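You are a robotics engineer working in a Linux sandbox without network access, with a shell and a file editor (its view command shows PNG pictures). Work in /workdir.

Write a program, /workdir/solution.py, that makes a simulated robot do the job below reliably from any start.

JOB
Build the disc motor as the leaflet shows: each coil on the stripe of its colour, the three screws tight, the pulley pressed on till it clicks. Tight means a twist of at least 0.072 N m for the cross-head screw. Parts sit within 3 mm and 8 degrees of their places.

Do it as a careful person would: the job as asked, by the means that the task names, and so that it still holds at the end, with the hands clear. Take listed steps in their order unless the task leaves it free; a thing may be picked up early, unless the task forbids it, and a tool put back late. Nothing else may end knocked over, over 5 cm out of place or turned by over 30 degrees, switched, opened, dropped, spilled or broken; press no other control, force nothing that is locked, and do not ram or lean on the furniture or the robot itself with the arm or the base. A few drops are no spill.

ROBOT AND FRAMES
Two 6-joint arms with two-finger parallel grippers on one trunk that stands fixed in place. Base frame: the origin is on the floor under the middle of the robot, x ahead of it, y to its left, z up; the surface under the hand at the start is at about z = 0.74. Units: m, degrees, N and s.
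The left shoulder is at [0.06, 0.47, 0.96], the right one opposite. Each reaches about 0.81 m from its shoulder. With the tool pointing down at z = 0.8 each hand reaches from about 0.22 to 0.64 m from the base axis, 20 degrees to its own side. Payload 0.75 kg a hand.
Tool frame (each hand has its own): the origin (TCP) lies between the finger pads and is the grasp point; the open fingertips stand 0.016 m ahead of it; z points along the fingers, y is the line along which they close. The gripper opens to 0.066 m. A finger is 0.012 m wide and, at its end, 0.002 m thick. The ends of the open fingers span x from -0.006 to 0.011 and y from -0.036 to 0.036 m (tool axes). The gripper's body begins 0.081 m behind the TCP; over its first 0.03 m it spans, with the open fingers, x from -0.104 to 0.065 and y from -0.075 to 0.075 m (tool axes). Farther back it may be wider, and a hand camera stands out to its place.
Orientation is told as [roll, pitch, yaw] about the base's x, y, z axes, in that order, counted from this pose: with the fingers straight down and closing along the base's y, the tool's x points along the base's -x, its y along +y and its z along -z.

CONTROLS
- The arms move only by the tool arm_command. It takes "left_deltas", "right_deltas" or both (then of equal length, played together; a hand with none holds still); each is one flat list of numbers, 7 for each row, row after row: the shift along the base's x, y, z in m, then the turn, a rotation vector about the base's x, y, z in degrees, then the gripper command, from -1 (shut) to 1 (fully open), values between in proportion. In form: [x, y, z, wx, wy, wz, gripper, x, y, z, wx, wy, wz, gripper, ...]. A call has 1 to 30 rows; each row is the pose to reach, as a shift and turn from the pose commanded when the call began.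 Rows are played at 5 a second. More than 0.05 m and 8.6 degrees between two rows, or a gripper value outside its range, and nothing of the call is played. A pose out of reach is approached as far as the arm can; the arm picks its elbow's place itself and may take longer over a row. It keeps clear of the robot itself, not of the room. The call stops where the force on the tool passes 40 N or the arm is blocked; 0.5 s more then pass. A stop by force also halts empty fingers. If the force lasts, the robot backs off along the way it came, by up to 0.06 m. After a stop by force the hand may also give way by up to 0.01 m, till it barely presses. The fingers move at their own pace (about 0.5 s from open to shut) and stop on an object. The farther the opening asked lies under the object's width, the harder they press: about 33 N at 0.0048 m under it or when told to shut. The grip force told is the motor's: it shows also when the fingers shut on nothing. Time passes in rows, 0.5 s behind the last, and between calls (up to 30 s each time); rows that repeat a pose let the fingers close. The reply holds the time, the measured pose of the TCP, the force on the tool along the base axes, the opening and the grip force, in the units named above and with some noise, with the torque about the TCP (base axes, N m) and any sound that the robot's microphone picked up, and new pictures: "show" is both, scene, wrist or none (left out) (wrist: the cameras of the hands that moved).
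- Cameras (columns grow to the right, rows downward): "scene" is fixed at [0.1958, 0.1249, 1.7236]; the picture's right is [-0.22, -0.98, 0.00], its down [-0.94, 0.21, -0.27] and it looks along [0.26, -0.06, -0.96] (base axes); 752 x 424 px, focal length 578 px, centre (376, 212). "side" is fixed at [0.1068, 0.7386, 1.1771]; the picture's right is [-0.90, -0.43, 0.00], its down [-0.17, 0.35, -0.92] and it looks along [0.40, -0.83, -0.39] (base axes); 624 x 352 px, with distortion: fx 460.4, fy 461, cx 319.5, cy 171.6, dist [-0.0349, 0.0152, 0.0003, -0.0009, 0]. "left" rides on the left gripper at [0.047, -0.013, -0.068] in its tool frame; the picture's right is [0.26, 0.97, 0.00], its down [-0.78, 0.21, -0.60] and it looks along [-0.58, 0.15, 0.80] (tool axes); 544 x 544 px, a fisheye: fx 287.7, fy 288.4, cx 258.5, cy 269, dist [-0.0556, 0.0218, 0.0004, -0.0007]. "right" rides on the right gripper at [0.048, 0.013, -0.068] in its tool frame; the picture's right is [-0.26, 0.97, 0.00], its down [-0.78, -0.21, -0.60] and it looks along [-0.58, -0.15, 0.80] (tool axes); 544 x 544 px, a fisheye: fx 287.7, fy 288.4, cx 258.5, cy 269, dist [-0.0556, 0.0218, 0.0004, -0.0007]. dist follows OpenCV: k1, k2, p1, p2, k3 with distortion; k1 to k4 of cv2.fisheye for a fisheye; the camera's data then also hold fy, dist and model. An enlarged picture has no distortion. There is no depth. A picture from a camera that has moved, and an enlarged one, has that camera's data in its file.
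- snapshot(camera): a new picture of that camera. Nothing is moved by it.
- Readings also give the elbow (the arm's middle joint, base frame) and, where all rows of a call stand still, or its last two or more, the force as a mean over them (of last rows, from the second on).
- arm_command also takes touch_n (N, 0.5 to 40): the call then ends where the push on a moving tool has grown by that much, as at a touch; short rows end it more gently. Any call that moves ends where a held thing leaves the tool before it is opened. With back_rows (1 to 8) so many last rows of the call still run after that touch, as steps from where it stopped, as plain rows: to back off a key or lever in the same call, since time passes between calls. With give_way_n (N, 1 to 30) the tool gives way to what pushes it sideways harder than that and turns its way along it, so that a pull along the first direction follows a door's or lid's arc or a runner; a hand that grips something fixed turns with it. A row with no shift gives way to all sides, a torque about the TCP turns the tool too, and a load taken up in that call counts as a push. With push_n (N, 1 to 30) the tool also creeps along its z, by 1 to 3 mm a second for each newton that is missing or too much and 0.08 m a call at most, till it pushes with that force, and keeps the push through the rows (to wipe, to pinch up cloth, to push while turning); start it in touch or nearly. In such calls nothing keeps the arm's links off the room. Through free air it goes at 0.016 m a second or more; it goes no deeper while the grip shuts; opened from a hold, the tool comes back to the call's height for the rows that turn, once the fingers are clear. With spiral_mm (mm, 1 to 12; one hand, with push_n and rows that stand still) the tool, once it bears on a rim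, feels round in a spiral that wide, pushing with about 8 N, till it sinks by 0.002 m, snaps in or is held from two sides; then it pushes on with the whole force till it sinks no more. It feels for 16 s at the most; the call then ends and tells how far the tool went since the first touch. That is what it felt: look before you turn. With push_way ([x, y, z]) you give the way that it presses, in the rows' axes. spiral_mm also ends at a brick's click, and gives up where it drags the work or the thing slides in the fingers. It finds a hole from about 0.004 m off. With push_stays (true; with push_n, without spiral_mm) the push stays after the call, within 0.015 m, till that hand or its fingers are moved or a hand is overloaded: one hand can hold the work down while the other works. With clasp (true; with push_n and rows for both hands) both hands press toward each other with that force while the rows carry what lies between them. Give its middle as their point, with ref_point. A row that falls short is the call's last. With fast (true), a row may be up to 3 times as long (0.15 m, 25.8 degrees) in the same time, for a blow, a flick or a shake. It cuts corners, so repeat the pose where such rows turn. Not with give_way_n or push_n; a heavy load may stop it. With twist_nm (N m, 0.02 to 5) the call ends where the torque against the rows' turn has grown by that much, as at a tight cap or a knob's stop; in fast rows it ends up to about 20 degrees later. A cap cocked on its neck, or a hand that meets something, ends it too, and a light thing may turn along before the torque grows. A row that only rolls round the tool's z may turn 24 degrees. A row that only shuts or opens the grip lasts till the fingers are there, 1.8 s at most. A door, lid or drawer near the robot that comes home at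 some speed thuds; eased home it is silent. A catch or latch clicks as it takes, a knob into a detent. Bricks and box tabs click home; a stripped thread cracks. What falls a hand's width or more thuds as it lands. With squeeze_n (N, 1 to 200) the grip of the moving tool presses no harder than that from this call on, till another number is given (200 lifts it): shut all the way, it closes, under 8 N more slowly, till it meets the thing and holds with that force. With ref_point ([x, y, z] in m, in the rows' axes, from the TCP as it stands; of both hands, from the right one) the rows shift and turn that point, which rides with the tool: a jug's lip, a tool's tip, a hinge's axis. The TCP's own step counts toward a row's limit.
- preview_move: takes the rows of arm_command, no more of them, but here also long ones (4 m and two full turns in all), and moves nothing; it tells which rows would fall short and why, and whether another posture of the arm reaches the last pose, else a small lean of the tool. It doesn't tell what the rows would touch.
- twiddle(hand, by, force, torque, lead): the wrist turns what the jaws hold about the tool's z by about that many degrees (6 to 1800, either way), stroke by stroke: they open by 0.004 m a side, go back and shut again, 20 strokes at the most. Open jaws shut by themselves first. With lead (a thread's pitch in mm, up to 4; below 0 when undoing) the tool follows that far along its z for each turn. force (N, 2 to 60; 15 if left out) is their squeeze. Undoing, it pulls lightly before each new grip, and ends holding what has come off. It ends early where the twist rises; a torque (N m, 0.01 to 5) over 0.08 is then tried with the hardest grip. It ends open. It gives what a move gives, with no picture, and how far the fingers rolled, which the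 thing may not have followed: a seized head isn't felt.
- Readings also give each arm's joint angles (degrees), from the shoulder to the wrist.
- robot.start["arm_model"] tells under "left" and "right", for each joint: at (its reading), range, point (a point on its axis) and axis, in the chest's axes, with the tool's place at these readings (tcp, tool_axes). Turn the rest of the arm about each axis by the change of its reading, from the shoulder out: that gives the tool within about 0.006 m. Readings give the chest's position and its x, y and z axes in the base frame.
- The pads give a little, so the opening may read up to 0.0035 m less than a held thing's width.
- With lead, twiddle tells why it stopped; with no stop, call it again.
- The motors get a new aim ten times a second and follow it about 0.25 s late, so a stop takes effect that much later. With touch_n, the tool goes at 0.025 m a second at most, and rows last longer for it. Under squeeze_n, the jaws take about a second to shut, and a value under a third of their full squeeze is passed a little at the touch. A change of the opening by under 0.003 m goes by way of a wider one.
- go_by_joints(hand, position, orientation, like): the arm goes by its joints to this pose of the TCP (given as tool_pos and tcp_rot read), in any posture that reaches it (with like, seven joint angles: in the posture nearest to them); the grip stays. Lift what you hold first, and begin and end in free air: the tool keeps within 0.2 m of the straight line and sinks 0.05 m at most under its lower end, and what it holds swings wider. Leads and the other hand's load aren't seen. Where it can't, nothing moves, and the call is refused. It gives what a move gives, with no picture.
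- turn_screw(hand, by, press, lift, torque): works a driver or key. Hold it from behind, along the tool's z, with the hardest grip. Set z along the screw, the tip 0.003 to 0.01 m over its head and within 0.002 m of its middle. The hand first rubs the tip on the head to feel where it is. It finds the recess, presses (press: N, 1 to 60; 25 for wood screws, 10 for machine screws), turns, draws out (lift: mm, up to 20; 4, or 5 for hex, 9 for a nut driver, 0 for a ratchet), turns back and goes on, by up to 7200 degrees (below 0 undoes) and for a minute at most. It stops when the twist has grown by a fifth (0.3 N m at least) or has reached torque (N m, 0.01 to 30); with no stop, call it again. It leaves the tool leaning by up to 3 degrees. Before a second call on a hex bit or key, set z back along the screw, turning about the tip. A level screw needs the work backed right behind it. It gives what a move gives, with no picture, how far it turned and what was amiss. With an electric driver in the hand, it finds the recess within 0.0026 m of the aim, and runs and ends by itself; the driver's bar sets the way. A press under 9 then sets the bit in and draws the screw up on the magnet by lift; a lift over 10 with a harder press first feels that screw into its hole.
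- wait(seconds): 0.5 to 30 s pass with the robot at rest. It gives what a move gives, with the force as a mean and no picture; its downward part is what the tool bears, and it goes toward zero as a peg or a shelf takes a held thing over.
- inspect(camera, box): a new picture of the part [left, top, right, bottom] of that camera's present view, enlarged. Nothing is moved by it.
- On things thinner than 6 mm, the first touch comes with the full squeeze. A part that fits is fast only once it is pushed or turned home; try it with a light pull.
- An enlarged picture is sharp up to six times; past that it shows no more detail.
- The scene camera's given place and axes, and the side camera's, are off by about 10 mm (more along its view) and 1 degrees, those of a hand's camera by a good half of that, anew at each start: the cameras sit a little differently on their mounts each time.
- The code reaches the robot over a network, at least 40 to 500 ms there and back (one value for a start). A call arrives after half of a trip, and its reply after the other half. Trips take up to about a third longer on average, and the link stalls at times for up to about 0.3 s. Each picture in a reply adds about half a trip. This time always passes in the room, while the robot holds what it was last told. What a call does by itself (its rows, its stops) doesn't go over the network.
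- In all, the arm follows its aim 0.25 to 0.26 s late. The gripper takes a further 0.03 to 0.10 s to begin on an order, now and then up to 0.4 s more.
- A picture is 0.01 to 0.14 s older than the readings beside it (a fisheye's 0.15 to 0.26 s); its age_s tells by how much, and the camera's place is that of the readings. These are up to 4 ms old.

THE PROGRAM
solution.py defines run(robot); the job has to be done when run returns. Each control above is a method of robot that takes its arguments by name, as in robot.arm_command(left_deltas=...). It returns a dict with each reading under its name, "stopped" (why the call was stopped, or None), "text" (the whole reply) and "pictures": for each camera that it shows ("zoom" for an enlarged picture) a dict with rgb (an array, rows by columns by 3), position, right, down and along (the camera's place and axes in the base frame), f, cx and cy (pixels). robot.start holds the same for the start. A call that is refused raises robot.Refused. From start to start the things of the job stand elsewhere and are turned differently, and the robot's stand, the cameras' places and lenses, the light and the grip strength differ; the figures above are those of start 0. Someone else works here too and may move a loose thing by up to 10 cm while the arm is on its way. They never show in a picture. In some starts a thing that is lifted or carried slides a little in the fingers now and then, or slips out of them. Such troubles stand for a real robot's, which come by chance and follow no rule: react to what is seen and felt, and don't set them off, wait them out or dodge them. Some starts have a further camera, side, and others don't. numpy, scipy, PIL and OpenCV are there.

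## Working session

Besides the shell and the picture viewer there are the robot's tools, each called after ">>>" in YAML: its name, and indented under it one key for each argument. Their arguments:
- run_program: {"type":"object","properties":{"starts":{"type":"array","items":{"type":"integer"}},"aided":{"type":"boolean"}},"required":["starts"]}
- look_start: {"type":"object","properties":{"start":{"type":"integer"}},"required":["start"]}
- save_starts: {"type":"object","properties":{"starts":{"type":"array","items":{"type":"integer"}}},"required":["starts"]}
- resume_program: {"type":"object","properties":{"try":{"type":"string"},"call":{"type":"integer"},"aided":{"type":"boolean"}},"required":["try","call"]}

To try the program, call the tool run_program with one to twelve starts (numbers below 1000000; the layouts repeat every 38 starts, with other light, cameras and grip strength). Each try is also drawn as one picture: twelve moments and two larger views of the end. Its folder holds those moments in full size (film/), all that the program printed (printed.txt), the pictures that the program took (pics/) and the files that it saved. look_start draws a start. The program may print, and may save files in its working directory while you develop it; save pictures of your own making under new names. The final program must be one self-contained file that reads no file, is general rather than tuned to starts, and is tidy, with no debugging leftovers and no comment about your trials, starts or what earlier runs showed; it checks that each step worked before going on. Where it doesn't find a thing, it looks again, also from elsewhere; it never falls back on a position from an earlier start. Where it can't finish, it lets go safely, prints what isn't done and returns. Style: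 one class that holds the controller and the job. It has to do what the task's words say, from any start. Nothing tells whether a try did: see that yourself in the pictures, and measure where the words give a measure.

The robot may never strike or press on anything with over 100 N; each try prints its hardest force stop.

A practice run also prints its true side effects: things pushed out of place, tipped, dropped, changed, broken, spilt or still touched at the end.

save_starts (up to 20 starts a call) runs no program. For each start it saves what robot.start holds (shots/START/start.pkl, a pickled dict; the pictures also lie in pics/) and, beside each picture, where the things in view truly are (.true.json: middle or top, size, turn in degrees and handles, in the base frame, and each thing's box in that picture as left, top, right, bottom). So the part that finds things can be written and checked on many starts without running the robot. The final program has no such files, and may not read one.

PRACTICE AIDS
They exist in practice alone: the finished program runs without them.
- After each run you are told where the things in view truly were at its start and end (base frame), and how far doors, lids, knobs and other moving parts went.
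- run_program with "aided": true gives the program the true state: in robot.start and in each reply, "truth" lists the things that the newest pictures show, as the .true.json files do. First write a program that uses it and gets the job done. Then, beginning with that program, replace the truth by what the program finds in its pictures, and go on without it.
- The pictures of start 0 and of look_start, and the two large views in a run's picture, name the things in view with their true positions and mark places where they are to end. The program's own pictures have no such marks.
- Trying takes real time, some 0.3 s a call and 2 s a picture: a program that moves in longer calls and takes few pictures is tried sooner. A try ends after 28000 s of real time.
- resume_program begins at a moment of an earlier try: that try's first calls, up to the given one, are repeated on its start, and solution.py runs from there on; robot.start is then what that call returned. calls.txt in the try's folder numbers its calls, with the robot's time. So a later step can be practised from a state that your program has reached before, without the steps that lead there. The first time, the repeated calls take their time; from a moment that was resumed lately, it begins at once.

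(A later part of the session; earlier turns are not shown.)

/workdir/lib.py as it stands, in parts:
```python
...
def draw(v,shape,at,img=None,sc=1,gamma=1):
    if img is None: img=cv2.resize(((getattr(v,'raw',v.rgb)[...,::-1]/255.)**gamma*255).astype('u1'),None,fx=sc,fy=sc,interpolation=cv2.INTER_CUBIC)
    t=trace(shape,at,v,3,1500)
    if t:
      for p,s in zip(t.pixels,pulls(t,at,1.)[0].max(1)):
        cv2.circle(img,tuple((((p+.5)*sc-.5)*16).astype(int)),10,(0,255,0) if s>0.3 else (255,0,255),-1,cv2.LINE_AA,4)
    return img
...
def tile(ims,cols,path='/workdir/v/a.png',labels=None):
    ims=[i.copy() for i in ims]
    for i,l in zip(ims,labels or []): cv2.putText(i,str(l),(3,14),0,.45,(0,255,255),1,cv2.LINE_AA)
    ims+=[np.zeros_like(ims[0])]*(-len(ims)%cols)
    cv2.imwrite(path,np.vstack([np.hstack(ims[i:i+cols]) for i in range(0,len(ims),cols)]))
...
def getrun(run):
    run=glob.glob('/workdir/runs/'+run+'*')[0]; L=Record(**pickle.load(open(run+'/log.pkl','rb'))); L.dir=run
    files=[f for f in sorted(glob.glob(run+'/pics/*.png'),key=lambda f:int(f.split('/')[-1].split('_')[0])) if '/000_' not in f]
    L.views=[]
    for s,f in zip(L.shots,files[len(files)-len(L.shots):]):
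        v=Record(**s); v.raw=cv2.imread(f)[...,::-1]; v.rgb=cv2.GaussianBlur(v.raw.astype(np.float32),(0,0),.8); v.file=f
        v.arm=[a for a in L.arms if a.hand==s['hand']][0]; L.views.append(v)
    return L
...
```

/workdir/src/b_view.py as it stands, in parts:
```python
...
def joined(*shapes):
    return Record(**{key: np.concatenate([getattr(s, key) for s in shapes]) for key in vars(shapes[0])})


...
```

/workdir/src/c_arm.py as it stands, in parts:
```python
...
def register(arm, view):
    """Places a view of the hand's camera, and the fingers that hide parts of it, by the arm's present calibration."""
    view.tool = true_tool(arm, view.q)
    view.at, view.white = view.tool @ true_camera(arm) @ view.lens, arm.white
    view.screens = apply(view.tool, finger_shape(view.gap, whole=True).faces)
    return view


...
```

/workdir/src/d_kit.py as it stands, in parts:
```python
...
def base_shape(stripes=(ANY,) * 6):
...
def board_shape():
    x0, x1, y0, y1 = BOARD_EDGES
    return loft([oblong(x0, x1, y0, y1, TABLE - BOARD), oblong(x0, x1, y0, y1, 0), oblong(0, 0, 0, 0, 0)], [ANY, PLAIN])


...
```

```bash
cd /workdir && cat src/c_arm.py src/d_kit.py src/e_room.py src/f_find.py
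```

```text
# ---------------------------------------------------------------------------------------------------- arms

JOINT_AXES = np.eye(3)[[2, 1, 1, 0, 1, 0]]  # azimuth, shoulder, elbow, forearm roll, wrist pitch, wrist roll
FLANGE = np.array([[0.0, 0, 1], [0, 1, 0], [-1, 0, 0]])
FINGERS_DOWN = np.diag([-1.0, 1, -1])
PLAY = np.radians([0.14, 0.85, 0.35, 0.1, 0.1, 0.15])  # how far friction keeps each joint behind its aim
SAG = np.radians([0, -1.2, -0.4, 0, 0, 0])
# Spreads of what the readings don't tell: the zero of each joint, the arm's foot and the camera's mount.
DOUBT = np.r_[np.radians([0.3, 0.6, 0.6, 2, 2, 2]), 25, 25, 8, np.radians([1.2, 1.2, 4]), 7, 7, 7, np.radians([0.7] * 3)]
TIP = np.array([3.0, 0, 16])  # the middle of the fingertips in the tool's frame
OPEN = 66.0


def make_arm(hand, start):
    model = start["arm_model"][hand]
    shoulder, elbow, wrist = (np.array(model["point"][k]) * 1000 for k in (1, 3, 5))
    links = np.linalg.norm([elbow - shoulder, wrist - elbow, np.array(model["tcp"]) * 1000 - wrist], axis=1)
    read = read_pose(start, hand)
    return Record(hand=hand, shoulder=shoulder + np.array(start["chest position"]) * 1000, links=links,
                  errors=np.zeros(len(DOUBT)), sightings=[], camera=inv(read) @ make_view(start["pictures"][hand], 1).told,
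                  white=np.full(3, 110.0), read=read, aim=read, way=np.zeros(6), sag=SAG.copy(), opening=OPEN,
                  gap=OPEN, held=None, hold=None)


def read_pose(reply, hand):
    rot = Rotation.from_euler("xyz", reply[hand + "_tcp_rot"], degrees=True).as_matrix()
    return pose(rot @ FINGERS_DOWN, np.array(reply[hand + "_tool_pos"]) * 1000)


def frames(arm, q):
    """The tool's pose as it would be read, and a point and the direction of each joint's axis."""
    rot, at, points, axes = np.eye(3), arm.shoulder, [], []
    for turned, axis, link in zip(q, JOINT_AXES, (0, arm.links[0], arm.links[1], 0, 0, arm.links[2])):
        points.append(at)
        axes.append(rot @ axis)
        rot = rot @ cv2.Rodrigues(axis * turned)[0]
        at = at + rot[:, 0] * link
    return pose(rot @ FLANGE, at), np.array(points), np.array(axes)


def joints(arm, tool):
    a, b, c = arm.links
    w = tool[:3, 3] - c * tool[:3, 2] - arm.shoulder
    d = min(np.linalg.norm(w), a + b - 1e-3)
    azimuth = math.atan2(w[1], w[0])
    lift = -math.atan2(w[2], math.hypot(w[0], w[1])) - math.acos(max(-1, min(1, (a * a + d * d - b * b) / (2 * a * d))))
    elbow = math.acos(max(-1, min(1, (d * d - a * a - b * b) / (2 * a * b))))
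    ca, sa, ce, se = math.cos(azimuth), math.sin(azimuth), math.cos(lift + elbow), math.sin(lift + elbow)
    m = np.array([[ca * ce, sa * ce, -se], [-sa, ca, 0], [ca * se, sa * se, ce]]) @ tool[:3, :3] @ FLANGE.T
    return np.array([azimuth, lift, elbow, math.atan2(m[1, 0], -m[2, 0]), math.acos(max(-1, min(1, m[0, 0]))),
                     math.atan2(m[0, 1], m[0, 2])])


def footing(arm, errors):
    return nudge(pose(None, arm.shoulder), errors[6:12]) @ pose(None, -arm.shoulder)


def true_tool(arm, q, errors=None):
    """Where the tool is when the joints read q."""
    errors = arm.errors if errors is None else errors
    return footing(arm, errors) @ frames(arm, q + errors[:6])[0]


def true_camera(arm, errors=None):
    """The camera's pose in the tool's frame."""
    return nudge(arm.camera, (arm.errors if errors is None else errors)[12:])


def joints_for(arm, tool):
    """What the joints read when the tool truly is at this pose."""
    return joints(arm, inv(footing(arm, arm.errors)) @ tool) - arm.errors[:6]


def tool_of(arm):
    return true_tool(arm, joints(arm, arm.read))


def freedom(q):
    """By how many degrees the joints are inside the range in which the arm moves well."""
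    _, lift, elbow, roll, pitch, spin = np.degrees(q)
    return min(-lift - 10, lift + 150, elbow - 14, 150 - elbow, 100 - abs(roll), pitch - 14, 120 - pitch, 170 - abs(spin))


def strain(q):
    """How awkward a posture is for fine work."""
    _, lift, elbow, roll, pitch, spin = np.degrees(q)
    return (max(0, 36 - elbow) / 12) ** 2 + (max(0, 35 - pitch) / 12) ** 2 + (roll / 45) ** 2 + (spin / 150) ** 4 + (
        max(0, lift + 16) / 5) ** 2


def tool_axes(azimuth, tilt, spin=0.0):
    """A tool that points down, leans its fingers by tilt towards the azimuth and is spun about its own axis."""
    return turn(UP, azimuth) @ turn(Y, -tilt) @ FINGERS_DOWN @ turn(UP, spin)


def calibrate(arm):
    """Finds the errors that best explain all sightings of the base and of the hand's own fingers."""
    def misses(scaled):
        errors = scaled * DOUBT
        camera = true_camera(arm, errors)
        return np.concatenate([scaled] + [
            s.weight @ offset((np.eye(4) if s.q is None else true_tool(arm, s.q, errors)) @ camera @ s.seen, s.truth)
            for s in arm.sightings])
    arm.errors = least_squares(misses, arm.errors / DOUBT, loss="soft_l1", f_scale=2.5, max_nfev=8).x * DOUBT


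def register(arm, view):
    """Places a view of the hand's camera, and the fingers that hide parts of it, by the arm's present calibration."""
    view.tool = true_tool(arm, view.q)
    view.at, view.white = view.tool @ true_camera(arm) @ view.lens, arm.white
    view.screens = apply(view.tool, finger_shape(view.gap, whole=True).faces)
    return view


def sighting(view, found, truth, slack, q=None):
    """A fitted pose as the camera saw it, weighted by the fit's own spread and a slack on top of it."""
    spread = np.linalg.inv(found.info + np.eye(6) * 1e-6) * 4 + np.linalg.inv(slack)
    return Record(q=q, seen=view.lens @ inv(view.at) @ found.at, truth=truth, weight=np.linalg.cholesky(np.linalg.inv(spread)).T)


# ---------------------------------------------------------------------------------------------------- the kit

TABLE, BOARD = 740.0, 749.0
POSTS, CORES = (0, 120, 240), (30, 90, 150, 210, 270, 330)


def finger_shape(gap, whole=False):
    """Both fingers in the tool's frame: their straight ends, or all that they may hide."""
    rings = [(-17.5, 17.3, 4.5, 21.7, -28), (-1.5, 8.5, 0.05, 1.8, 16.1), (3, 3, 1, 1, 16.1)]
    if whole:
        rings = [(-38, 30, 7, 33, -84), (-27, 33, 5, 32, -50)] + [(-20, 20, 3.5, 23.5, -28), (-2.3, 9.3, -0.4, 2.4, 16.7),
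                                                                  (3, 3, 1, 1, 16.7)]
    return joined(*(loft([oblong(x0, x1, *sorted([side * (gap / 2 + y0), side * (gap / 2 + y1)]), z)
                          for x0, x1, y0, y1, z in rings], DARK, (0,)) for side in (-1, 1)))


def base_shape(stripes=(ANY,) * 6):
    pieces = [lathe([(75, 0), (74.7, 12), (16.2, 12), (15.2, 11), (15.2, 7), (6.9, 7), (6.9, 0)], PLAIN, 64, quiet=(0, 6))]
    for way in POSTS:
        pieces.append(lathe([(7, 12), (7, 60), (4.75, 60), (4.75, 62.4), (4.15, 63), (2.7, 63), (2.7, 50)], PLAIN, 20,
                            polar(64, way), (2, 3, 6)))
    for way, paint in zip(CORES, stripes):
        core = loft([oblong(38 - h, 38 + h, -h, h, z) for h, z in ((3.7, 12), (3.7, 28), (2.5, 30.3), (0, 30.3))], ANY)
        pieces.append(placed(joined(core, mark(oblong(27, 72, -8, 8, 12.15), paint, PLAIN)), spun(way)))
    return joined(*pieces)


def coil_shape(paint):
    def flange(z):
        return ring(13.94, z, 24, half=(13, 11.9))
    rings = [ring(9, 9.2, 24, half=(4, 4)), ring(9, -9.2, 24, half=(4, 4)), flange(-9.2), flange(-8), ring(10.2, -8, 24),
             ring(10.2, 8, 24), flange(8), flange(9.2), ring(9, 9.2, 24, half=(4, 4))]
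    return joined(loft(rings, [paint] * 4 + [WIRE] + [paint] * 3, (0,)), mark(oblong(-11.75, 11.75, -5.2, 5.2, 9.5), ANY, paint))


def bearing_shape():
    half = [(4.96, 4), (5.44, 4.5), (7.85, 4.5), (12.4, 4.5), (14.4, 4.5), (15, 3.9)]
    paints = [ANY, ANY, DARK, ANY, ANY]
    return lathe(half[:1] + [(r, -z) for r, z in half] + half[::-1], [ANY] + paints + [ANY] + paints[::-1])


def sleeve_shape():
    half = [(5.12, 5.9), (5.75, 6.55), (8.6, 6.55), (9, 6.15)]
    return lathe(half[:1] + [(r, -z) for r, z in half] + half[::-1], BRASS, 24)


def pulley_shape():
    half = [(4, 8), (16, 8), (16, 5), (13.2, 1.2)]
    return lathe(half[:1] + [(r, -z) for r, z in half] + half[::-1], ORANGE)


def screw_shape():
    return lathe([(0, -10), (2.06, -10), (2.56, -9.5), (2.56, 5.73), (4.62, 5.73), (4.62, 9.04), (3.8, 10), (0, 10)], ANY, 20,
                 quiet=(0, 2, 3, 7))


def rotor_shape():
    shaft = lathe([(0, -30), (4, -30), (4.8, -29.2), (4.8, -22), (8, -22), (8, -5.4), (50, -5.4), (50, 0), (10.9, 0),
                   (10.9, 10.8), (4.8, 10.8), (4.8, 36.7), (4, 37.5), (4, 52.5), (3, 53.5), (0, 53.5)],
                  [ANY] * 5 + [DARK] * 3 + [ANY] * 7, 40, quiet=(0, 15))
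    return joined(shaft, *(lathe([(9, 0), (9, 0.3), (0, 0.3)], ANY, 16, polar(38.4, 45 * k)) for k in range(8)))


def plate_shape():
    hub = lathe([(10.5, 3.5), (10.5, 0), (22, 0), (22, 9.8), (16.2, 9.8), (15.2, 8.8), (15.2, 3.5), (10.5, 3.5)], PLAIN)
    arm = joined(block(20, 57.2, -7.9, 7.9, 0.01, 5.5, PLAIN),
                 lathe([(2.96, 5.51), (2.96, 0), (10.5, 0), (10.5, 5.51), (2.96, 5.51)], PLAIN, 24, (64, 0)))
    return joined(hub, *(placed(arm, spun(way)) for way in POSTS))


BOARD_EDGES = (-170, 110, -285, 285)  # in the frame of the base


def board_shape():
    x0, x1, y0, y1 = BOARD_EDGES
    return loft([oblong(x0, x1, y0, y1, TABLE - BOARD), oblong(x0, x1, y0, y1, 0), oblong(0, 0, 0, 0, 0)], [ANY, PLAIN])


def off_board(base, points):
    """How far points lie outside the board's outline; below zero, inside it."""
    x0, x1, y0, y1 = BOARD_EDGES
    p = apply(inv(base), points)
    return np.maximum(np.maximum(x0 - p[..., 0], p[..., 0] - x1), np.maximum(y0 - p[..., 1], p[..., 1] - y1))


def ground(base, points, margin=0.0):
    return np.where(off_board(base, points) < margin, BOARD, TABLE)


# ---------------------------------------------------------------------------------------------------- clearance


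def hull(points):
    """A convex solid: its corners and the planes of its faces."""
    found = ConvexHull(points)
    return Record(corners=np.asarray(points, float)[found.vertices], planes=np.unique(found.equations.round(4), axis=0))


def dots(shape, step):
    """Points about a step apart on those faces of a shape that don't look down."""
    a, b, c = shape.faces.transpose(1, 0, 2)
    normal = np.cross(b - a, c - a)
    area = np.linalg.norm(normal, axis=1) / 2 * (unit(normal)[:, 2] > -0.9)
    chance = np.random.default_rng(0)
    k = chance.choice(len(area), int(6 * area.sum() / step ** 2), p=area / area.sum())
    u, v = np.sort(chance.random((2, len(k), 1)), axis=0)
    points = np.r_[a, a[k] * u + b[k] * (v - u) + c[k] * (1 - v)]
    return points[np.unique(np.round(points / step), axis=0, return_index=True)[1]]


def box(x0, x1, y0, y1, z0, z1):
    return np.r_[oblong(x0, x1, y0, y1, z0), oblong(x0, x1, y0, y1, z1)]


FINGER_END = hull(np.r_[oblong(-1.5, 8.5, 0, 1.8, 16.1), oblong(-17.5, 17.3, 4.5, 21.7, -28)])
FINGER_ROOT = hull(np.r_[oblong(-17.5, 17.3, 4.5, 21.7, -28), oblong(-26, 31, 6, 31, -48), oblong(-38, 30, 8, 32, -84)])
BODY = [hull(box(*sizes)) for sizes in ((-36, 36, -76, 76, -200, -81), (30, 68, -32, 32, -105, -56),
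                                        (-106, -30, -36, 36, -160, -92))]


def distance(solid, points):
    """About how far the nearest of the points is from a convex solid; below zero, inside it."""
    return (points @ solid.planes[:, :3].T + solid.planes[:, 3]).max(1).min(initial=99.0)


def clearance(base, obstacles, tool, gap, load=None):
    """How near the fingertips, and how near the rest of the hand or its load, come to the obstacles or the ground."""
    near = apply(inv(tool), obstacles[np.abs(obstacles - tool[:3, 3]).max(1) < 200])
    folded = np.c_[near[:, 0], np.abs(near[:, 1]) - gap / 2, near[:, 2]]

    def above(corners):
        points = apply(tool, corners)
        return (points[:, 2] - ground(base, points, 1.0)).min()

    def finger(solid):
        corners = solid.corners + (0, gap / 2, 0)
        return min(distance(solid, folded), above(np.r_[corners, corners * (1, -1, 1)]))

    rest = [finger(FINGER_ROOT)] + [min(distance(s, near), above(s.corners)) for s in BODY + ([load] if load else [])]
    return finger(FINGER_END), min(rest)


# ---------------------------------------------------------------------------------------------------- finding


def plan_picture(view, x, y, z):
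    """What a view shows of a level grid, in shares of the board's grey, and where it shows the grid at all."""
    grid = np.stack(np.broadcast_arrays(x[:, None], y[None], z), -1)
    pixels = project(view, grid)
    return sample(view.rgb, pixels) / view.white, in_frame(view, pixels) & (sample(hidden_pixels(view), pixels) == 0)


def hidden_pixels(view):
    mask = np.zeros(view.rgb.shape[:2], np.uint8)
    share = np.linspace(0, 1, 6)[:, None, None, None]
    rims = project(view, view.screens * (1 - share) + np.roll(view.screens, -1, 1) * share)
    for rim in rims.transpose(1, 2, 0, 3).reshape(-1, 18, 2):
        cv2.fillPoly(mask, [rim.astype(np.int32)], 255)
    return cv2.dilate(mask, np.ones((5, 5), np.uint8))


def rough_white(view):
    rgb = view.rgb[::4, ::4].reshape(-1, 3)
    return np.percentile(rgb[(rgb.min(1) > 0.55 * rgb.max(1)) & (rgb.max(1) > 60)], 35, axis=0)


def find_base(view):
    """Looks for the star of six stripes, and fits the base there."""
    x, y, k = np.arange(150, 800, 3.0), np.arange(-550, 550, 3.0), np.arange(-30, 31) * 3.0
    rgb, seen = plan_picture(view, x, y, BOARD + 12)
    vivid = seen * np.max([suits(rgb, paint) for paint in (RED, YELLOW, BLUE)], axis=0).astype(np.float32)
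    radius, way = np.hypot(k[:, None], k[None]), np.degrees(np.arctan2(k[None], k[:, None]))
    peaks = []
    for yaw in (0, 15, -30, -15):
        stripe = (abs(np.radians(wrap(way - yaw - 30, 60))) * radius < 8) & (radius > 30) & (radius < 72)
        match = cv2.filter2D(vivid, -1, stripe / stripe.sum() - (radius < 90) / (radius < 90).sum())
        for _ in range(2):
            i, j = np.unravel_index(match.argmax(), match.shape)
            peaks.append((match[i, j], x[i], y[j], yaw))
            cv2.circle(match, (int(j), int(i)), 12, 0, -1)
    guesses = [spun(yaw + more, (x, y, BOARD)) for _, x, y, yaw in sorted(peaks)[-4:] for more in (0, 60)]
    found = best_fit(base_shape(), guesses, [view], firmness(20, 5), (20, 12, 7, 4, 3), 300)
    x0, x1, y0, y1 = BOARD_EDGES
    inside = np.stack(np.broadcast_arrays(np.linspace(x0, x1, 12)[:, None], np.linspace(y0, y1, 24), 0), -1)

    def greenness(at):
        return suits(sample(view.rgb, project(view, apply(at, inside))) / view.white, GREEN).mean()

    found.at = min((found.at @ spun(way) for way in POSTS), key=greenness)
    return found


def board_white(views, base):
    x0, x1, y0, y1 = BOARD_EDGES
    x, y = np.arange(x0 + 10, x1 - 10, 8.0), np.arange(y0 + 10, y1 - 10, 8.0)
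    shown = []
    for view in views:
        local = view_with(view, at=inv(base) @ view.at, screens=apply(inv(base), view.screens), white=1)
        rgb, seen = plan_picture(local, x, y, 0.0)
        shown.append(rgb[seen & (np.hypot(x[:, None], y[None]) > 90)])
    return np.median(np.concatenate(shown), axis=0)
```

```bash
cd /workdir && cat src/m_motion.py src/n_look.py dev.py lib.py x1.py mk.sh
```

```text
# ---------------------------------------------------------------------------------------------------- the robot


class Setback(Exception):
    pass


class MotorBuilder:
    """Moves the two arms, keeps track of the kit and does the job."""

    def __init__(self, robot):
        self.robot = robot
        self.arms = [make_arm(hand, robot.start) for hand in ("right", "left")]
        self.base = None
        self.stripes = (ANY,) * 6
        self.things = []
        self.fixed = np.zeros((0, 3))
        self.views = []

    # ------------------------------------------------------------------------------------------------ moving

    def call(self, name, **arguments):
        reply = getattr(self.robot, name)(**arguments)
        for arm in self.arms if "right_tool_pos" in reply else ():
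            arm.read, arm.gap = read_pose(reply, arm.hand), reply[arm.hand + "_finger_gap"] * 1000
        return reply

    def send(self, arm, aims, openings, **options):
        """Plays rows to these commanded poses, in as many calls as that takes."""
        rows, last = [], arm.aim
        for aim, opening in zip(aims, openings):
            d = offset(aim, last)
            n = int(max(np.linalg.norm(d[:3]) / 47, np.degrees(np.linalg.norm(d[3:])) / 8.3)) + 1
            rows += [(nudge(last, d * k / n), opening) for k in range(1, n + 1)]
            last = aim
        while True:
            deltas = []
            while rows and len(deltas) < 30 and np.linalg.norm(offset(rows[0][0], arm.aim)[3:]) < 2.9:
                last, opening = rows.pop(0)
                d = offset(last, arm.aim)
                deltas.append([*d[:3] / 1000, *np.degrees(d[3:]), np.clip(2 * opening / OPEN - 1, -1, 1)])
            reply = self.call("arm_command", **{arm.hand + "_deltas": np.ravel(deltas).tolist()}, **options)
            arm.aim, arm.opening = arm.read if reply["stopped"] else last, opening
            if reply["stopped"] or not rows:
                return reply

    def play(self, arm, path, opening=None, free=True, **options):
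        """Goes through these joint readings, aiming each joint ahead by its friction. In free air it learns the sag."""
        anchor, aims = joints(arm, arm.read), []
        for q in path:
            moves = abs(q - anchor) > 3e-4
            arm.way, anchor = np.where(moves, np.sign(q - anchor), arm.way), np.where(moves, q, anchor)
            aims.append(frames(arm, q + arm.sag + PLAY * arm.way)[0])
        openings = np.broadcast_to(arm.opening if opening is None else opening, len(aims))
        reply = self.send(arm, aims, openings, **options)
        if free and not reply["stopped"]:
            arm.sag += 0.7 * np.clip(path[-1] - joints(arm, arm.read), -0.02, 0.02)
        return reply

    def eased(self, arm, path, pace):
        """Rows along a fine path of joint readings: at most pace mm each, and shorter at both ends."""
        path = np.array(path)
        tools = [frames(arm, q)[0] for q in path]
        steps = np.array([offset(b, a) for a, b in zip(tools, tools[1:])])
        run = np.r_[0, np.cumsum(np.maximum(np.linalg.norm(steps[:, :3], axis=1), 300 * np.linalg.norm(steps[:, 3:], axis=1)))]
        marks = [0.0]
        while marks[-1] < run[-1] or len(marks) < 2:
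            left = run[-1] - marks[-1]
            marks.append(marks[-1] + min(pace, pace / 3 + marks[-1], 0.6 * left + pace / 12, left))
        return list(np.array([np.interp(marks[1:], run, column) for column in path.T]).T)

    def line(self, arm, goal, start=None):
        start = tool_of(arm) if start is None else start
        return [joints_for(arm, nudge(start, offset(goal, start) * k / 8)) for k in range(9)]

    def glide(self, arm, goal, pace=12, **options):
        """Moves the tool along a straight line."""
        return self.play(arm, self.eased(arm, self.line(arm, goal), pace), **options)

    def settle(self, arm, goal, point, within, tries=6):
        """Brings a point of the tool's frame to where it is at the goal, by the three big joints alone."""
        for _ in range(tries):
            miss = apply(goal, point) - apply(tool_of(arm), point)
            if span(miss, (0, 0)) < within[0] and abs(miss[2]) < within[1]:
                return True
            self.play(arm, [self.stepped(arm, point, miss)])
        return False

    def stepped(self, arm, point, shift):
        """The joint readings at which a point of the tool's frame has shifted, with the wrist's joints as they are."""
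        q = joints(arm, arm.read)
        tool, points, axes = frames(arm, q)
        rates = footing(arm, arm.errors)[:3, :3] @ np.cross(axes, apply(tool, point) - points).T[:, :3]
        return q + np.r_[np.linalg.solve(rates.T @ rates + 25 * np.eye(3), rates.T @ shift), 0, 0, 0]

    def grip(self, arm, opening, pace=12.0):
        """Opens or shuts the fingers, by at most pace mm a row, with the arm at rest."""
        n = int(abs(opening - arm.gap) / pace) + 1
        openings = list(np.linspace(arm.gap, opening, n + 1)[1:]) + [opening]
        return self.send(arm, [arm.aim] * len(openings), openings)

    def obstacles(self, without=()):
        loose = [apply(t.at, t.kind.dots) for t in self.things if t.at is not None and not any(t is w for w in without)]
        return np.concatenate([self.fixed] + loose)

    def room(self, arm, tool, obstacles, gap=None):
        """The least clearance of the hand, with what it holds, at a pose."""
        load = hull(apply(arm.hold, arm.held.kind.hull.corners)) if arm.held else None
        return min(clearance(self.base, obstacles, tool, arm.gap if gap is None else gap, load))

    def lifted(self, arm, tool, height):
        """The joint readings for a tool raised to a height, and drawn in or out as far as the arm needs for that."""
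        tool = shifted(tool, UP * max(0.0, height - tool[2, 3]))
        inward = unit((arm.shoulder - tool[:3, 3]) * (1, 1, 0))
        options = [joints_for(arm, shifted(tool, inward * d)) for d in (0, 8, 16, 25, 40, 60, -20, -40)]
        return next((q for q in options if freedom(q) > 0), options[0])

    def travel(self, arm, goal, opening=None):
        """Goes to a pose in free air, over whatever stands between."""
        start, obstacles = tool_of(arm), self.obstacles([arm.held])
        gap = arm.gap if opening is None else max(arm.gap, opening)
        ends, best = (joints(arm, arm.read), joints_for(arm, goal)), None
        for height in (0, 810, 840, 870, 900, 940, 990):
            corners = [ends[0], self.lifted(arm, start, height), self.lifted(arm, goal, height), ends[1]]
            legs = [np.linspace(a, b, 2 + int(np.abs(b - a).max() / 0.035)) for a, b in zip(corners, corners[1:])]
            least = min(self.room(arm, true_tool(arm, q), obstacles, gap) for q in legs[1]) if self.base is not None else 99
            if best is None or least > best[0] + 1:
                best = least, np.concatenate(legs)
            if least > 14:
                break
        rows = self.eased(arm, best[1], 38)
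        reply = self.play(arm, rows + rows[-1:], opening)
        if reply["stopped"]:
            raise Setback("the %s arm was stopped on its way: %s" % (arm.hand, reply["stopped"]))

    def park(self, arm):
        """Takes an arm out of the other's way."""
        side = np.sign(arm.shoulder[1])
        goal = pose(tool_axes(0, 0), (400, side * 490, 980))
        if span(tool_of(arm)[:3, 3], goal[:3, 3]) > 50:
            self.travel(arm, goal)

    def take_turn(self, arm):
        self.park(next(other for other in self.arms if other is not arm))

    # ------------------------------------------------------------------------------------------------ looking

    def look(self, arm, point=None, radius=None):
        """A picture from the hand's camera; with a point, one enlarged to that radius around it."""
        if point is None:
            picture = self.call("snapshot", camera=arm.hand)["pictures"][arm.hand]
        else:
            whole = make_view(self.robot.start["pictures"][arm.hand], 1)
            whole.at = tool_of(arm) @ true_camera(arm)
            half = int(np.clip(whole.focal[0] * radius / np.linalg.norm(point - whole.at[:3, 3]), 46, 170))
            u, v = np.clip(project(whole, point), half, whole.size - half).astype(int).tolist()
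            picture = self.call("inspect", camera=arm.hand, box=[u - half, v - half, u + half, v + half])["pictures"]["zoom"]
        view = make_view(picture, arm.white)
        read = shifted(arm.read, view.told[:3, 3] - apply(arm.read, arm.camera[:3, 3]))
        view.arm, view.q, view.gap, view.lens = arm, joints(arm, read), arm.gap, inv(read @ arm.camera) @ view.told
        return register(arm, view)

    def viewpoint(self, arm, point, distance, taste):
        """A pose from which the hand's camera has a point in plain sight, the best by taste(tool, joints)."""
        sight = true_camera(arm)[:3, 3] + unit((-0.22, -0.004 * arm.camera[1, 3], 1)) * distance
        options = []
        for aside, tilt, spin in product((0, -35, 35), range(-10, 70, 10), range(-150, 180, 30)):
            rot = tool_axes(heading(point - arm.shoulder) + aside, tilt, spin)
            tool = pose(rot, point - rot @ sight)
            q = joints_for(arm, tool)
            if freedom(q) > 2:
                options.append((strain(q) / 2 + taste(tool, q), tool))
        obstacles = self.obstacles([arm.held])
        for _, tool in sorted(options, key=lambda option: option[0]):
            if self.room(arm, tool, obstacles, OPEN) > 18:
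                return tool
        return None

    def sight_fingers(self, arm, view):
        found = fit(finger_shape(view.gap), view.tool, [view_with(view, screens=np.zeros((0, 3, 3)))], firmness(8, 1),
                    (10, 5, 3) if any(s.q is None for s in arm.sightings) else (40, 25, 14, 7, 3), 300)
        if found.score > 0.45:
            arm.sightings.append(sighting(view, found, np.eye(4), firmness(0.3, 0.4)))
        return found

    def sight_base(self, arm, view, guess=None):
        """Fits the base and its board in a view, and learns the arm's errors from that."""
        shape = joined(base_shape(self.stripes), board_shape())
        found = fit(base_shape(self.stripes), self.base if guess is None else guess, [view], firmness(15, 4), (24, 12, 6, 3), 300)
        if found.score < 0.4:
            guesses = [nudge(self.base, np.r_[polar(14, way), 0, 0, 0]) for way in range(0, 360, 60)]
            found = best_fit(base_shape(self.stripes), guesses, [view], firmness(15, 4), (24, 12, 6, 3), 300)
        if found.score > 0.4 and found.count > 120:
            found = fit(shape, found.at, [view], firmness(15, 4), (6, 3), 900)
            arm.sightings.append(sighting(view, found, self.base, firmness(0.3, 0.15), view.q))
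            calibrate(arm)
        return found

    def find_board(self):
        for x, y, tilt in ((330, 170, 5), (400, 260, 10), (300, 130, 15)):
            views = []
            for arm in self.arms:
                self.travel(arm, pose(tool_axes(0, tilt), (x, y * np.sign(arm.shoulder[1]), 1010)), OPEN)
            for arm in self.arms:
                view = self.look(arm)
                arm.white = view.white = rough_white(view)
                self.sight_fingers(arm, view)
                calibrate(arm)
                views.append(register(arm, view))
            finds = [find_base(view) for view in views]
            best = max(finds, key=lambda found: found.score * min(1, found.count / 250))
            if best.score > 0.4:
                self.base = spun(heading(best.at[:3, 0]), (*best.at[:2, 3], BOARD))
                self.fixed = apply(self.base, dots(base_shape(), 3))
                for view, found in zip(views, finds):
                    near = found.score > 0.4 and span(found.at[:3, 3], best.at[:3, 3]) < 60
                    self.sight_base(view.arm, view, found.at if near else None)
                return views
        raise Setback("the motor's base is nowhere to be seen")

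    def survey(self):
        """Calibrates both arms on the base, and takes pictures of all that lies on and around the board."""
        self.views = self.find_board()
        for arm in self.arms[::-1]:
            self.take_turn(arm)
            side = np.sign(arm.shoulder[1])
            stops = [((0, 0), 210, -100), ((0, 0), 210, 20), ((0, 0), 210, 110), ((110, 90), 270, None), ((-120, 90), 270, None),
                     ((-120, 280), 270, None), ((110, 280), 270, None)]
            for k, ((x, y), distance, spin) in enumerate(stops):
                def taste(tool, q):
                    steep = angle(tool[:3, 2], -UP) / 25
                    return steep ** 2 + (angle(tool[:3, 0], -X) / 40 if spin is None else (np.degrees(q[5]) - spin) / 25) ** 2
                tool = self.viewpoint(arm, self.base[:3, 3] + (x, side * y, 0), distance, taste)
                if tool is not None:
                    self.travel(arm, tool, (30, 10, OPEN)[min(k, 2)])
                    view = self.look(arm)
                    if k < 3:
                        self.sight_fingers(arm, view)
                    self.sight_base(arm, view)
                    self.views.append(view)
            own = [register(arm, view) for view in self.views if view.arm is arm]
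            arm.white = board_white(own, self.base)
        for view in self.views:
            register(view.arm, view)


import pickle, time, traceback, sys, copy
np.set_printoptions(precision=2, suppress=True, linewidth=170)
DEG = np.array([1, 1, 1, 57.296, 57.296, 57.296])


class Dev(MotorBuilder):
    def __init__(self, robot):
        self.n, self.notes, self.shots, self.calls, self.t = 0, open('notes.txt', 'w'), [], [], 0
        self.pic0 = {k: v for k, v in robot.start.get('pictures', {}).items()}
        if RESUME:
            self.robot = robot
            vars(self).update(pickle.load(open(RESUME, 'rb')))
            robot.start['pictures'] = pickle.load(open(RESUME.rsplit('/', 1)[0] + '/pic0.pkl', 'rb'))
            self.pic0 = robot.start['pictures']; self.shots = []; self.calls = []
        else:
            MotorBuilder.__init__(self, robot)
        pickle.dump(self.pic0, open('pic0.pkl', 'wb'))

    def note(self, *a):
        print('%d t%.0f' % (self.n, self.t), *[round(x, 2) if isinstance(x, float) else x for x in a], file=self.notes, flush=True)

    def call(self, name, **k):
        r = MotorBuilder.call(self, name, **k)
        self.n += 1; self.t = r.get('time_s', self.t); self.reply = {a: b for a, b in r.items() if a != 'pictures'}
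        self.calls.append((self.n, name, k, self.reply))
        if r.get('stopped') or 'sound' in r or 'heard' in r.get('text', ''):
            self.note('STOP/SOUND', name, r.get('stopped'), [l for l in r['text'].split('\n') if 'sound' in l or 'heard' in l])
        return r

    def look(self, arm, *a, **k):
        v = MotorBuilder.look(self, arm, *a, **k)
        v.n = self.n; self.shots.append(v); return v

    def checkpoint(self, tag):
        state = {k: v for k, v in vars(self).items() if k not in ('robot', 'notes', 'shots', 'calls', 'pic0', 'views')}
        state['views'] = []
        pickle.dump(state, open('state_%d.pkl' % self.n, 'wb')); self.note('CHECKPOINT', tag)

    def dump(self):
        shots = [{**{k: x for k, x in vars(v).items() if k not in ('rgb', 'arm')}, 'hand': v.arm.hand} for v in self.shots]
        pickle.dump(dict(shots=shots, calls=self.calls, base=self.base, arms=self.arms, things=self.things, stripes=self.stripes), open('log.pkl', 'wb'))


def run(robot):
    d = Dev(robot); t0, c0 = time.time(), time.process_time()
    try:
        experiment(d)
    except Exception:
        traceback.print_exc()
    d.dump(); print('real %.0f cpu %.0f' % (time.time() - t0, time.process_time() - c0))

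import os
os.environ.setdefault('OMP_NUM_THREADS','1'); os.environ.setdefault('OPENBLAS_NUM_THREADS','1')
import glob,json,pickle,sys,time
_s=''.join(open(_f).read() for _f in sorted(glob.glob('/workdir/src/[a-y]_*.py'))); open('/workdir/v/all.py','w').write(_s); exec(compile(_s,'/workdir/v/all.py','exec'))
np.set_printoptions(precision=2,suppress=True,linewidth=170)
def load(path,white=(100,105,108)):
    path=path[:-4] if path.endswith('.png') else path
    c=json.load(open(path+'.json')); c['rgb']=cv2.imread(path+'.png')[...,::-1]
    v=make_view(c,np.array(white,float)); v.raw=c['rgb']; return v
def draw(v,shape,at,img=None,sc=1,gamma=1):
    if img is None: img=cv2.resize(((getattr(v,'raw',v.rgb)[...,::-1]/255.)**gamma*255).astype('u1'),None,fx=sc,fy=sc,interpolation=cv2.INTER_CUBIC)
    t=trace(shape,at,v,3,1500)
    if t:
      for p,s in zip(t.pixels,pulls(t,at,1.)[0].max(1)):
        cv2.circle(img,tuple((((p+.5)*sc-.5)*16).astype(int)),10,(0,255,0) if s>0.3 else (255,0,255),-1,cv2.LINE_AA,4)
    return img
def crop(v,shape,at,size=300,half=None,gamma=.7,centre=None):
    p=project(v,apply(at,shape.ends[:,0])); c=(p.max(0)+p.min(0))/2 if centre is None else project(v,centre); h=half or max(20,(p.max(0)-p.min(0)).max()*.7)
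    sc=size/2/h; M=np.array([[sc,0,size/2-c[0]*sc],[0,sc,size/2-c[1]*sc]])
    img=cv2.warpAffine(((getattr(v,'raw',v.rgb)[...,::-1]/255.)**gamma*255).astype('u1'),M,(size,size),flags=cv2.INTER_CUBIC)
    t=trace(shape,at,v,3,500)
    if t:
      for q,s in zip(t.pixels,pulls(t,at,1.)[0].max(1)):
        cv2.circle(img,tuple(((M@np.r_[q,1])*16).astype(int)),9,(0,255,0) if s>0.3 else (255,0,255),-1,cv2.LINE_AA,4)
    return img
def tile(ims,cols,path='/workdir/v/a.png',labels=None):
    ims=[i.copy() for i in ims]
    for i,l in zip(ims,labels or []): cv2.putText(i,str(l),(3,14),0,.45,(0,255,255),1,cv2.LINE_AA)
    ims+=[np.zeros_like(ims[0])]*(-len(ims)%cols)
    cv2.imwrite(path,np.vstack([np.hstack(ims[i:i+cols]) for i in range(0,len(ims),cols)]))
DEG=np.array([1,1,1,57.296,57.296,57.296])
def bundle(build,p,fixed,groups,searches=(8,5,3,3),firm=firmness(20,10),wd=0.3):
    """groups: list of [views, pose]; fits the dimensions p"""
    names=[k for k in p if k not in fixed]; p=dict(p); n=len(names); poses=[g[1] for g in groups]
    for srch in searches:
        s=build(p); poses=[fit(s,a,g[0],firm,(srch,),600,g[1]).at for a,g in zip(poses,groups)]
        D=[(build({**p,k:p[k]+0.01}).ends-s.ends)/0.01 for k in names]
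        N=n+6*len(groups); x=np.zeros(N); T=[]
        for i,(g,a) in enumerate(zip(groups,poses)):
            for v in g[0]:
                t=trace(s,a,v,srch,600)
                if not t: continue
                S=slopes(t,a); J=np.zeros((len(S),N)); J[:,n+6*i:n+6*i+6]=S
                for j,d in enumerate(D): J[:,j]=(((d[t.edge,0]*(1-t.share[:,None])+d[t.edge,1]*t.share[:,None])@a[:3,:3].T)*S[:,:3]).sum(1)
                T.append((t,J))
        for sp in np.geomspace(srch/2,0.8,8):
            H=np.zeros((N,N)); H[:n,:n]=np.eye(n)*wd; H[n:,n:]=np.kron(np.eye(len(groups)),firm); g=-H@x
            for t,J in T:
                m=t.found-(J@x)[:,None]; pu=t.strength*np.exp(-.5*(m/sp)**2); to=pu.sum(1); W=J.T/(to+.15)/sp**2
                H+=W*to@J; g+=W@(pu*m).sum(1)
            x+=np.linalg.solve(H,g)
        for j,k in enumerate(names): p[k]+=x[j]
        poses=[nudge(a,x[n+6*i:n+6*i+6]) for i,a in enumerate(poses)]
    sd=np.sqrt(np.diag(np.linalg.inv(H)))
    print(' '.join(f'{k}={p[k]:.2f}({sd[j]:.2f})' for j,k in enumerate(names)))
    return p,poses

def getrun(run):
    run=glob.glob('/workdir/runs/'+run+'*')[0]; L=Record(**pickle.load(open(run+'/log.pkl','rb'))); L.dir=run
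    files=[f for f in sorted(glob.glob(run+'/pics/*.png'),key=lambda f:int(f.split('/')[-1].split('_')[0])) if '/000_' not in f]
    L.views=[]
    for s,f in zip(L.shots,files[len(files)-len(L.shots):]):
        v=Record(**s); v.raw=cv2.imread(f)[...,::-1]; v.rgb=cv2.GaussianBlur(v.raw.astype(np.float32),(0,0),.8); v.file=f
        v.arm=[a for a in L.arms if a.hand==s['hand']][0]; L.views.append(v)
    return L
def truth(start):
    T=[]
    for f in sorted(glob.glob(f'/workdir/shots/{start}/pics/*.true.json')):
        J=json.load(open(f))
        for t in (J if isinstance(J,list) else J.get('things',[])):
            if not any(t['name']==u['name'] and t['centre']==u['centre'] for u in T): T.append(t)
    return T
def experiment(d):
    for name in ('sight_fingers','sight_base'):
        def wrapf(f,name=name):
            def g(arm,view,*a):
                r=f(arm,view,*a); d.note(name,arm.hand,r.score,r.count,offset(r.at,view.tool if name=='sight_fingers' else d.base)*DEG); return r
            return g
        setattr(d,name,wrapf(getattr(d,name)))
    d.survey(); del d.sight_fingers,d.sight_base; d.checkpoint('survey')
    for a in d.arms: d.note(a.hand,np.degrees(a.errors[:6]),a.errors[6:12]*DEG,a.errors[12:]*DEG,a.white,np.degrees(a.sag))
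    arm=d.arms[0]; rng=np.random.default_rng(0)
    for k in range(8):
        p=d.base[:3,3]+np.r_[rng.uniform(-40,40,2),115]; az=heading(p-arm.shoulder)
        T=min((pose(tool_axes(az,t,[0,90,-90,160][k%4]),p) for t in range(0,40,2)),key=lambda T:strain(joints_for(arm,T))+(angle(T[:3,2],-UP)/15)**2)
        e=lambda G:(apply(G,TIP)-apply(tool_of(arm),TIP))@turn(UP,az)
        d.travel(arm,shifted(T,UP*30)); o=[e(shifted(T,UP*30))]
        d.glide(arm,T); o.append(e(T))
        for i in range(5): d.settle(arm,T,TIP,(.35,.6),1); o.append(e(T))
        d.note('pos',np.degrees(joints(arm,arm.read)).round(),*[x.round(1) for x in o]); o=[]
        for i in range(1,4):
            G=shifted(T,-UP*2*i); d.play(arm,[d.stepped(arm,TIP,apply(G,TIP)-apply(tool_of(arm),TIP))]); o.append(e(G))
        d.note('   down',*[x.round(1) for x in o])
#!/bin/bash
# mk.sh experiment.py [resume state]  |  mk.sh final
cd /workdir
if [ "$1" = final ]; then cat src/[a-z]_*.py > solution.py; else
{ cat src/[a-y]_*.py; if [ -n "$2" ]; then echo "RESUME='/workdir/runs/$2'"; else echo "RESUME=None"; fi; cat dev.py $1; } > solution.py; fi
python3 -c "import ast;ast.parse(open('solution.py').read())"
```

```bash
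cd /workdir && cat > /tmp/t.py <<'E'
exec(open('/workdir/lib.py').read())
L=getrun('010_start0')
print(len(L.views))
ims=[cv2.resize(draw(register(v.arm,v),joined(base_shape(),board_shape()),L.base,gamma=.8),(400,400),interpolation=cv2.INTER_AREA) for v in L.views]
tile(ims,4,labels=[v.hand for v in L.views])
E
python3 /tmp/t.py; ls runs/010_start0 runs/010_start0/pics | head -60
```

```text
16
runs/010_start0:
calls.txt
film
film.png
log.pkl
notes.txt
pic0.pkl
pics
printed.txt
solution.py
state_34.pkl

runs/010_start0/pics:
000_left.json
000_left.png
000_right.json
000_right.png
000_scene.json
000_scene.png
000_side.json
000_side.png
003_right.json
003_right.png
004_left.json
004_left.png
008_left.json
008_left.png
011_left.json
011_left.png
013_left.json
013_left.png
016_left.json
016_left.png
018_left.json
018_left.png
021_left.json
021_left.png
023_left.json
023_left.png
028_right.json
028_right.png
030_right.json
030_right.png
033_right.json
033_right.png
036_right.json
036_right.png
038_right.json
038_right.png
041_right.json
041_right.png
043_right.json
043_right.png
```

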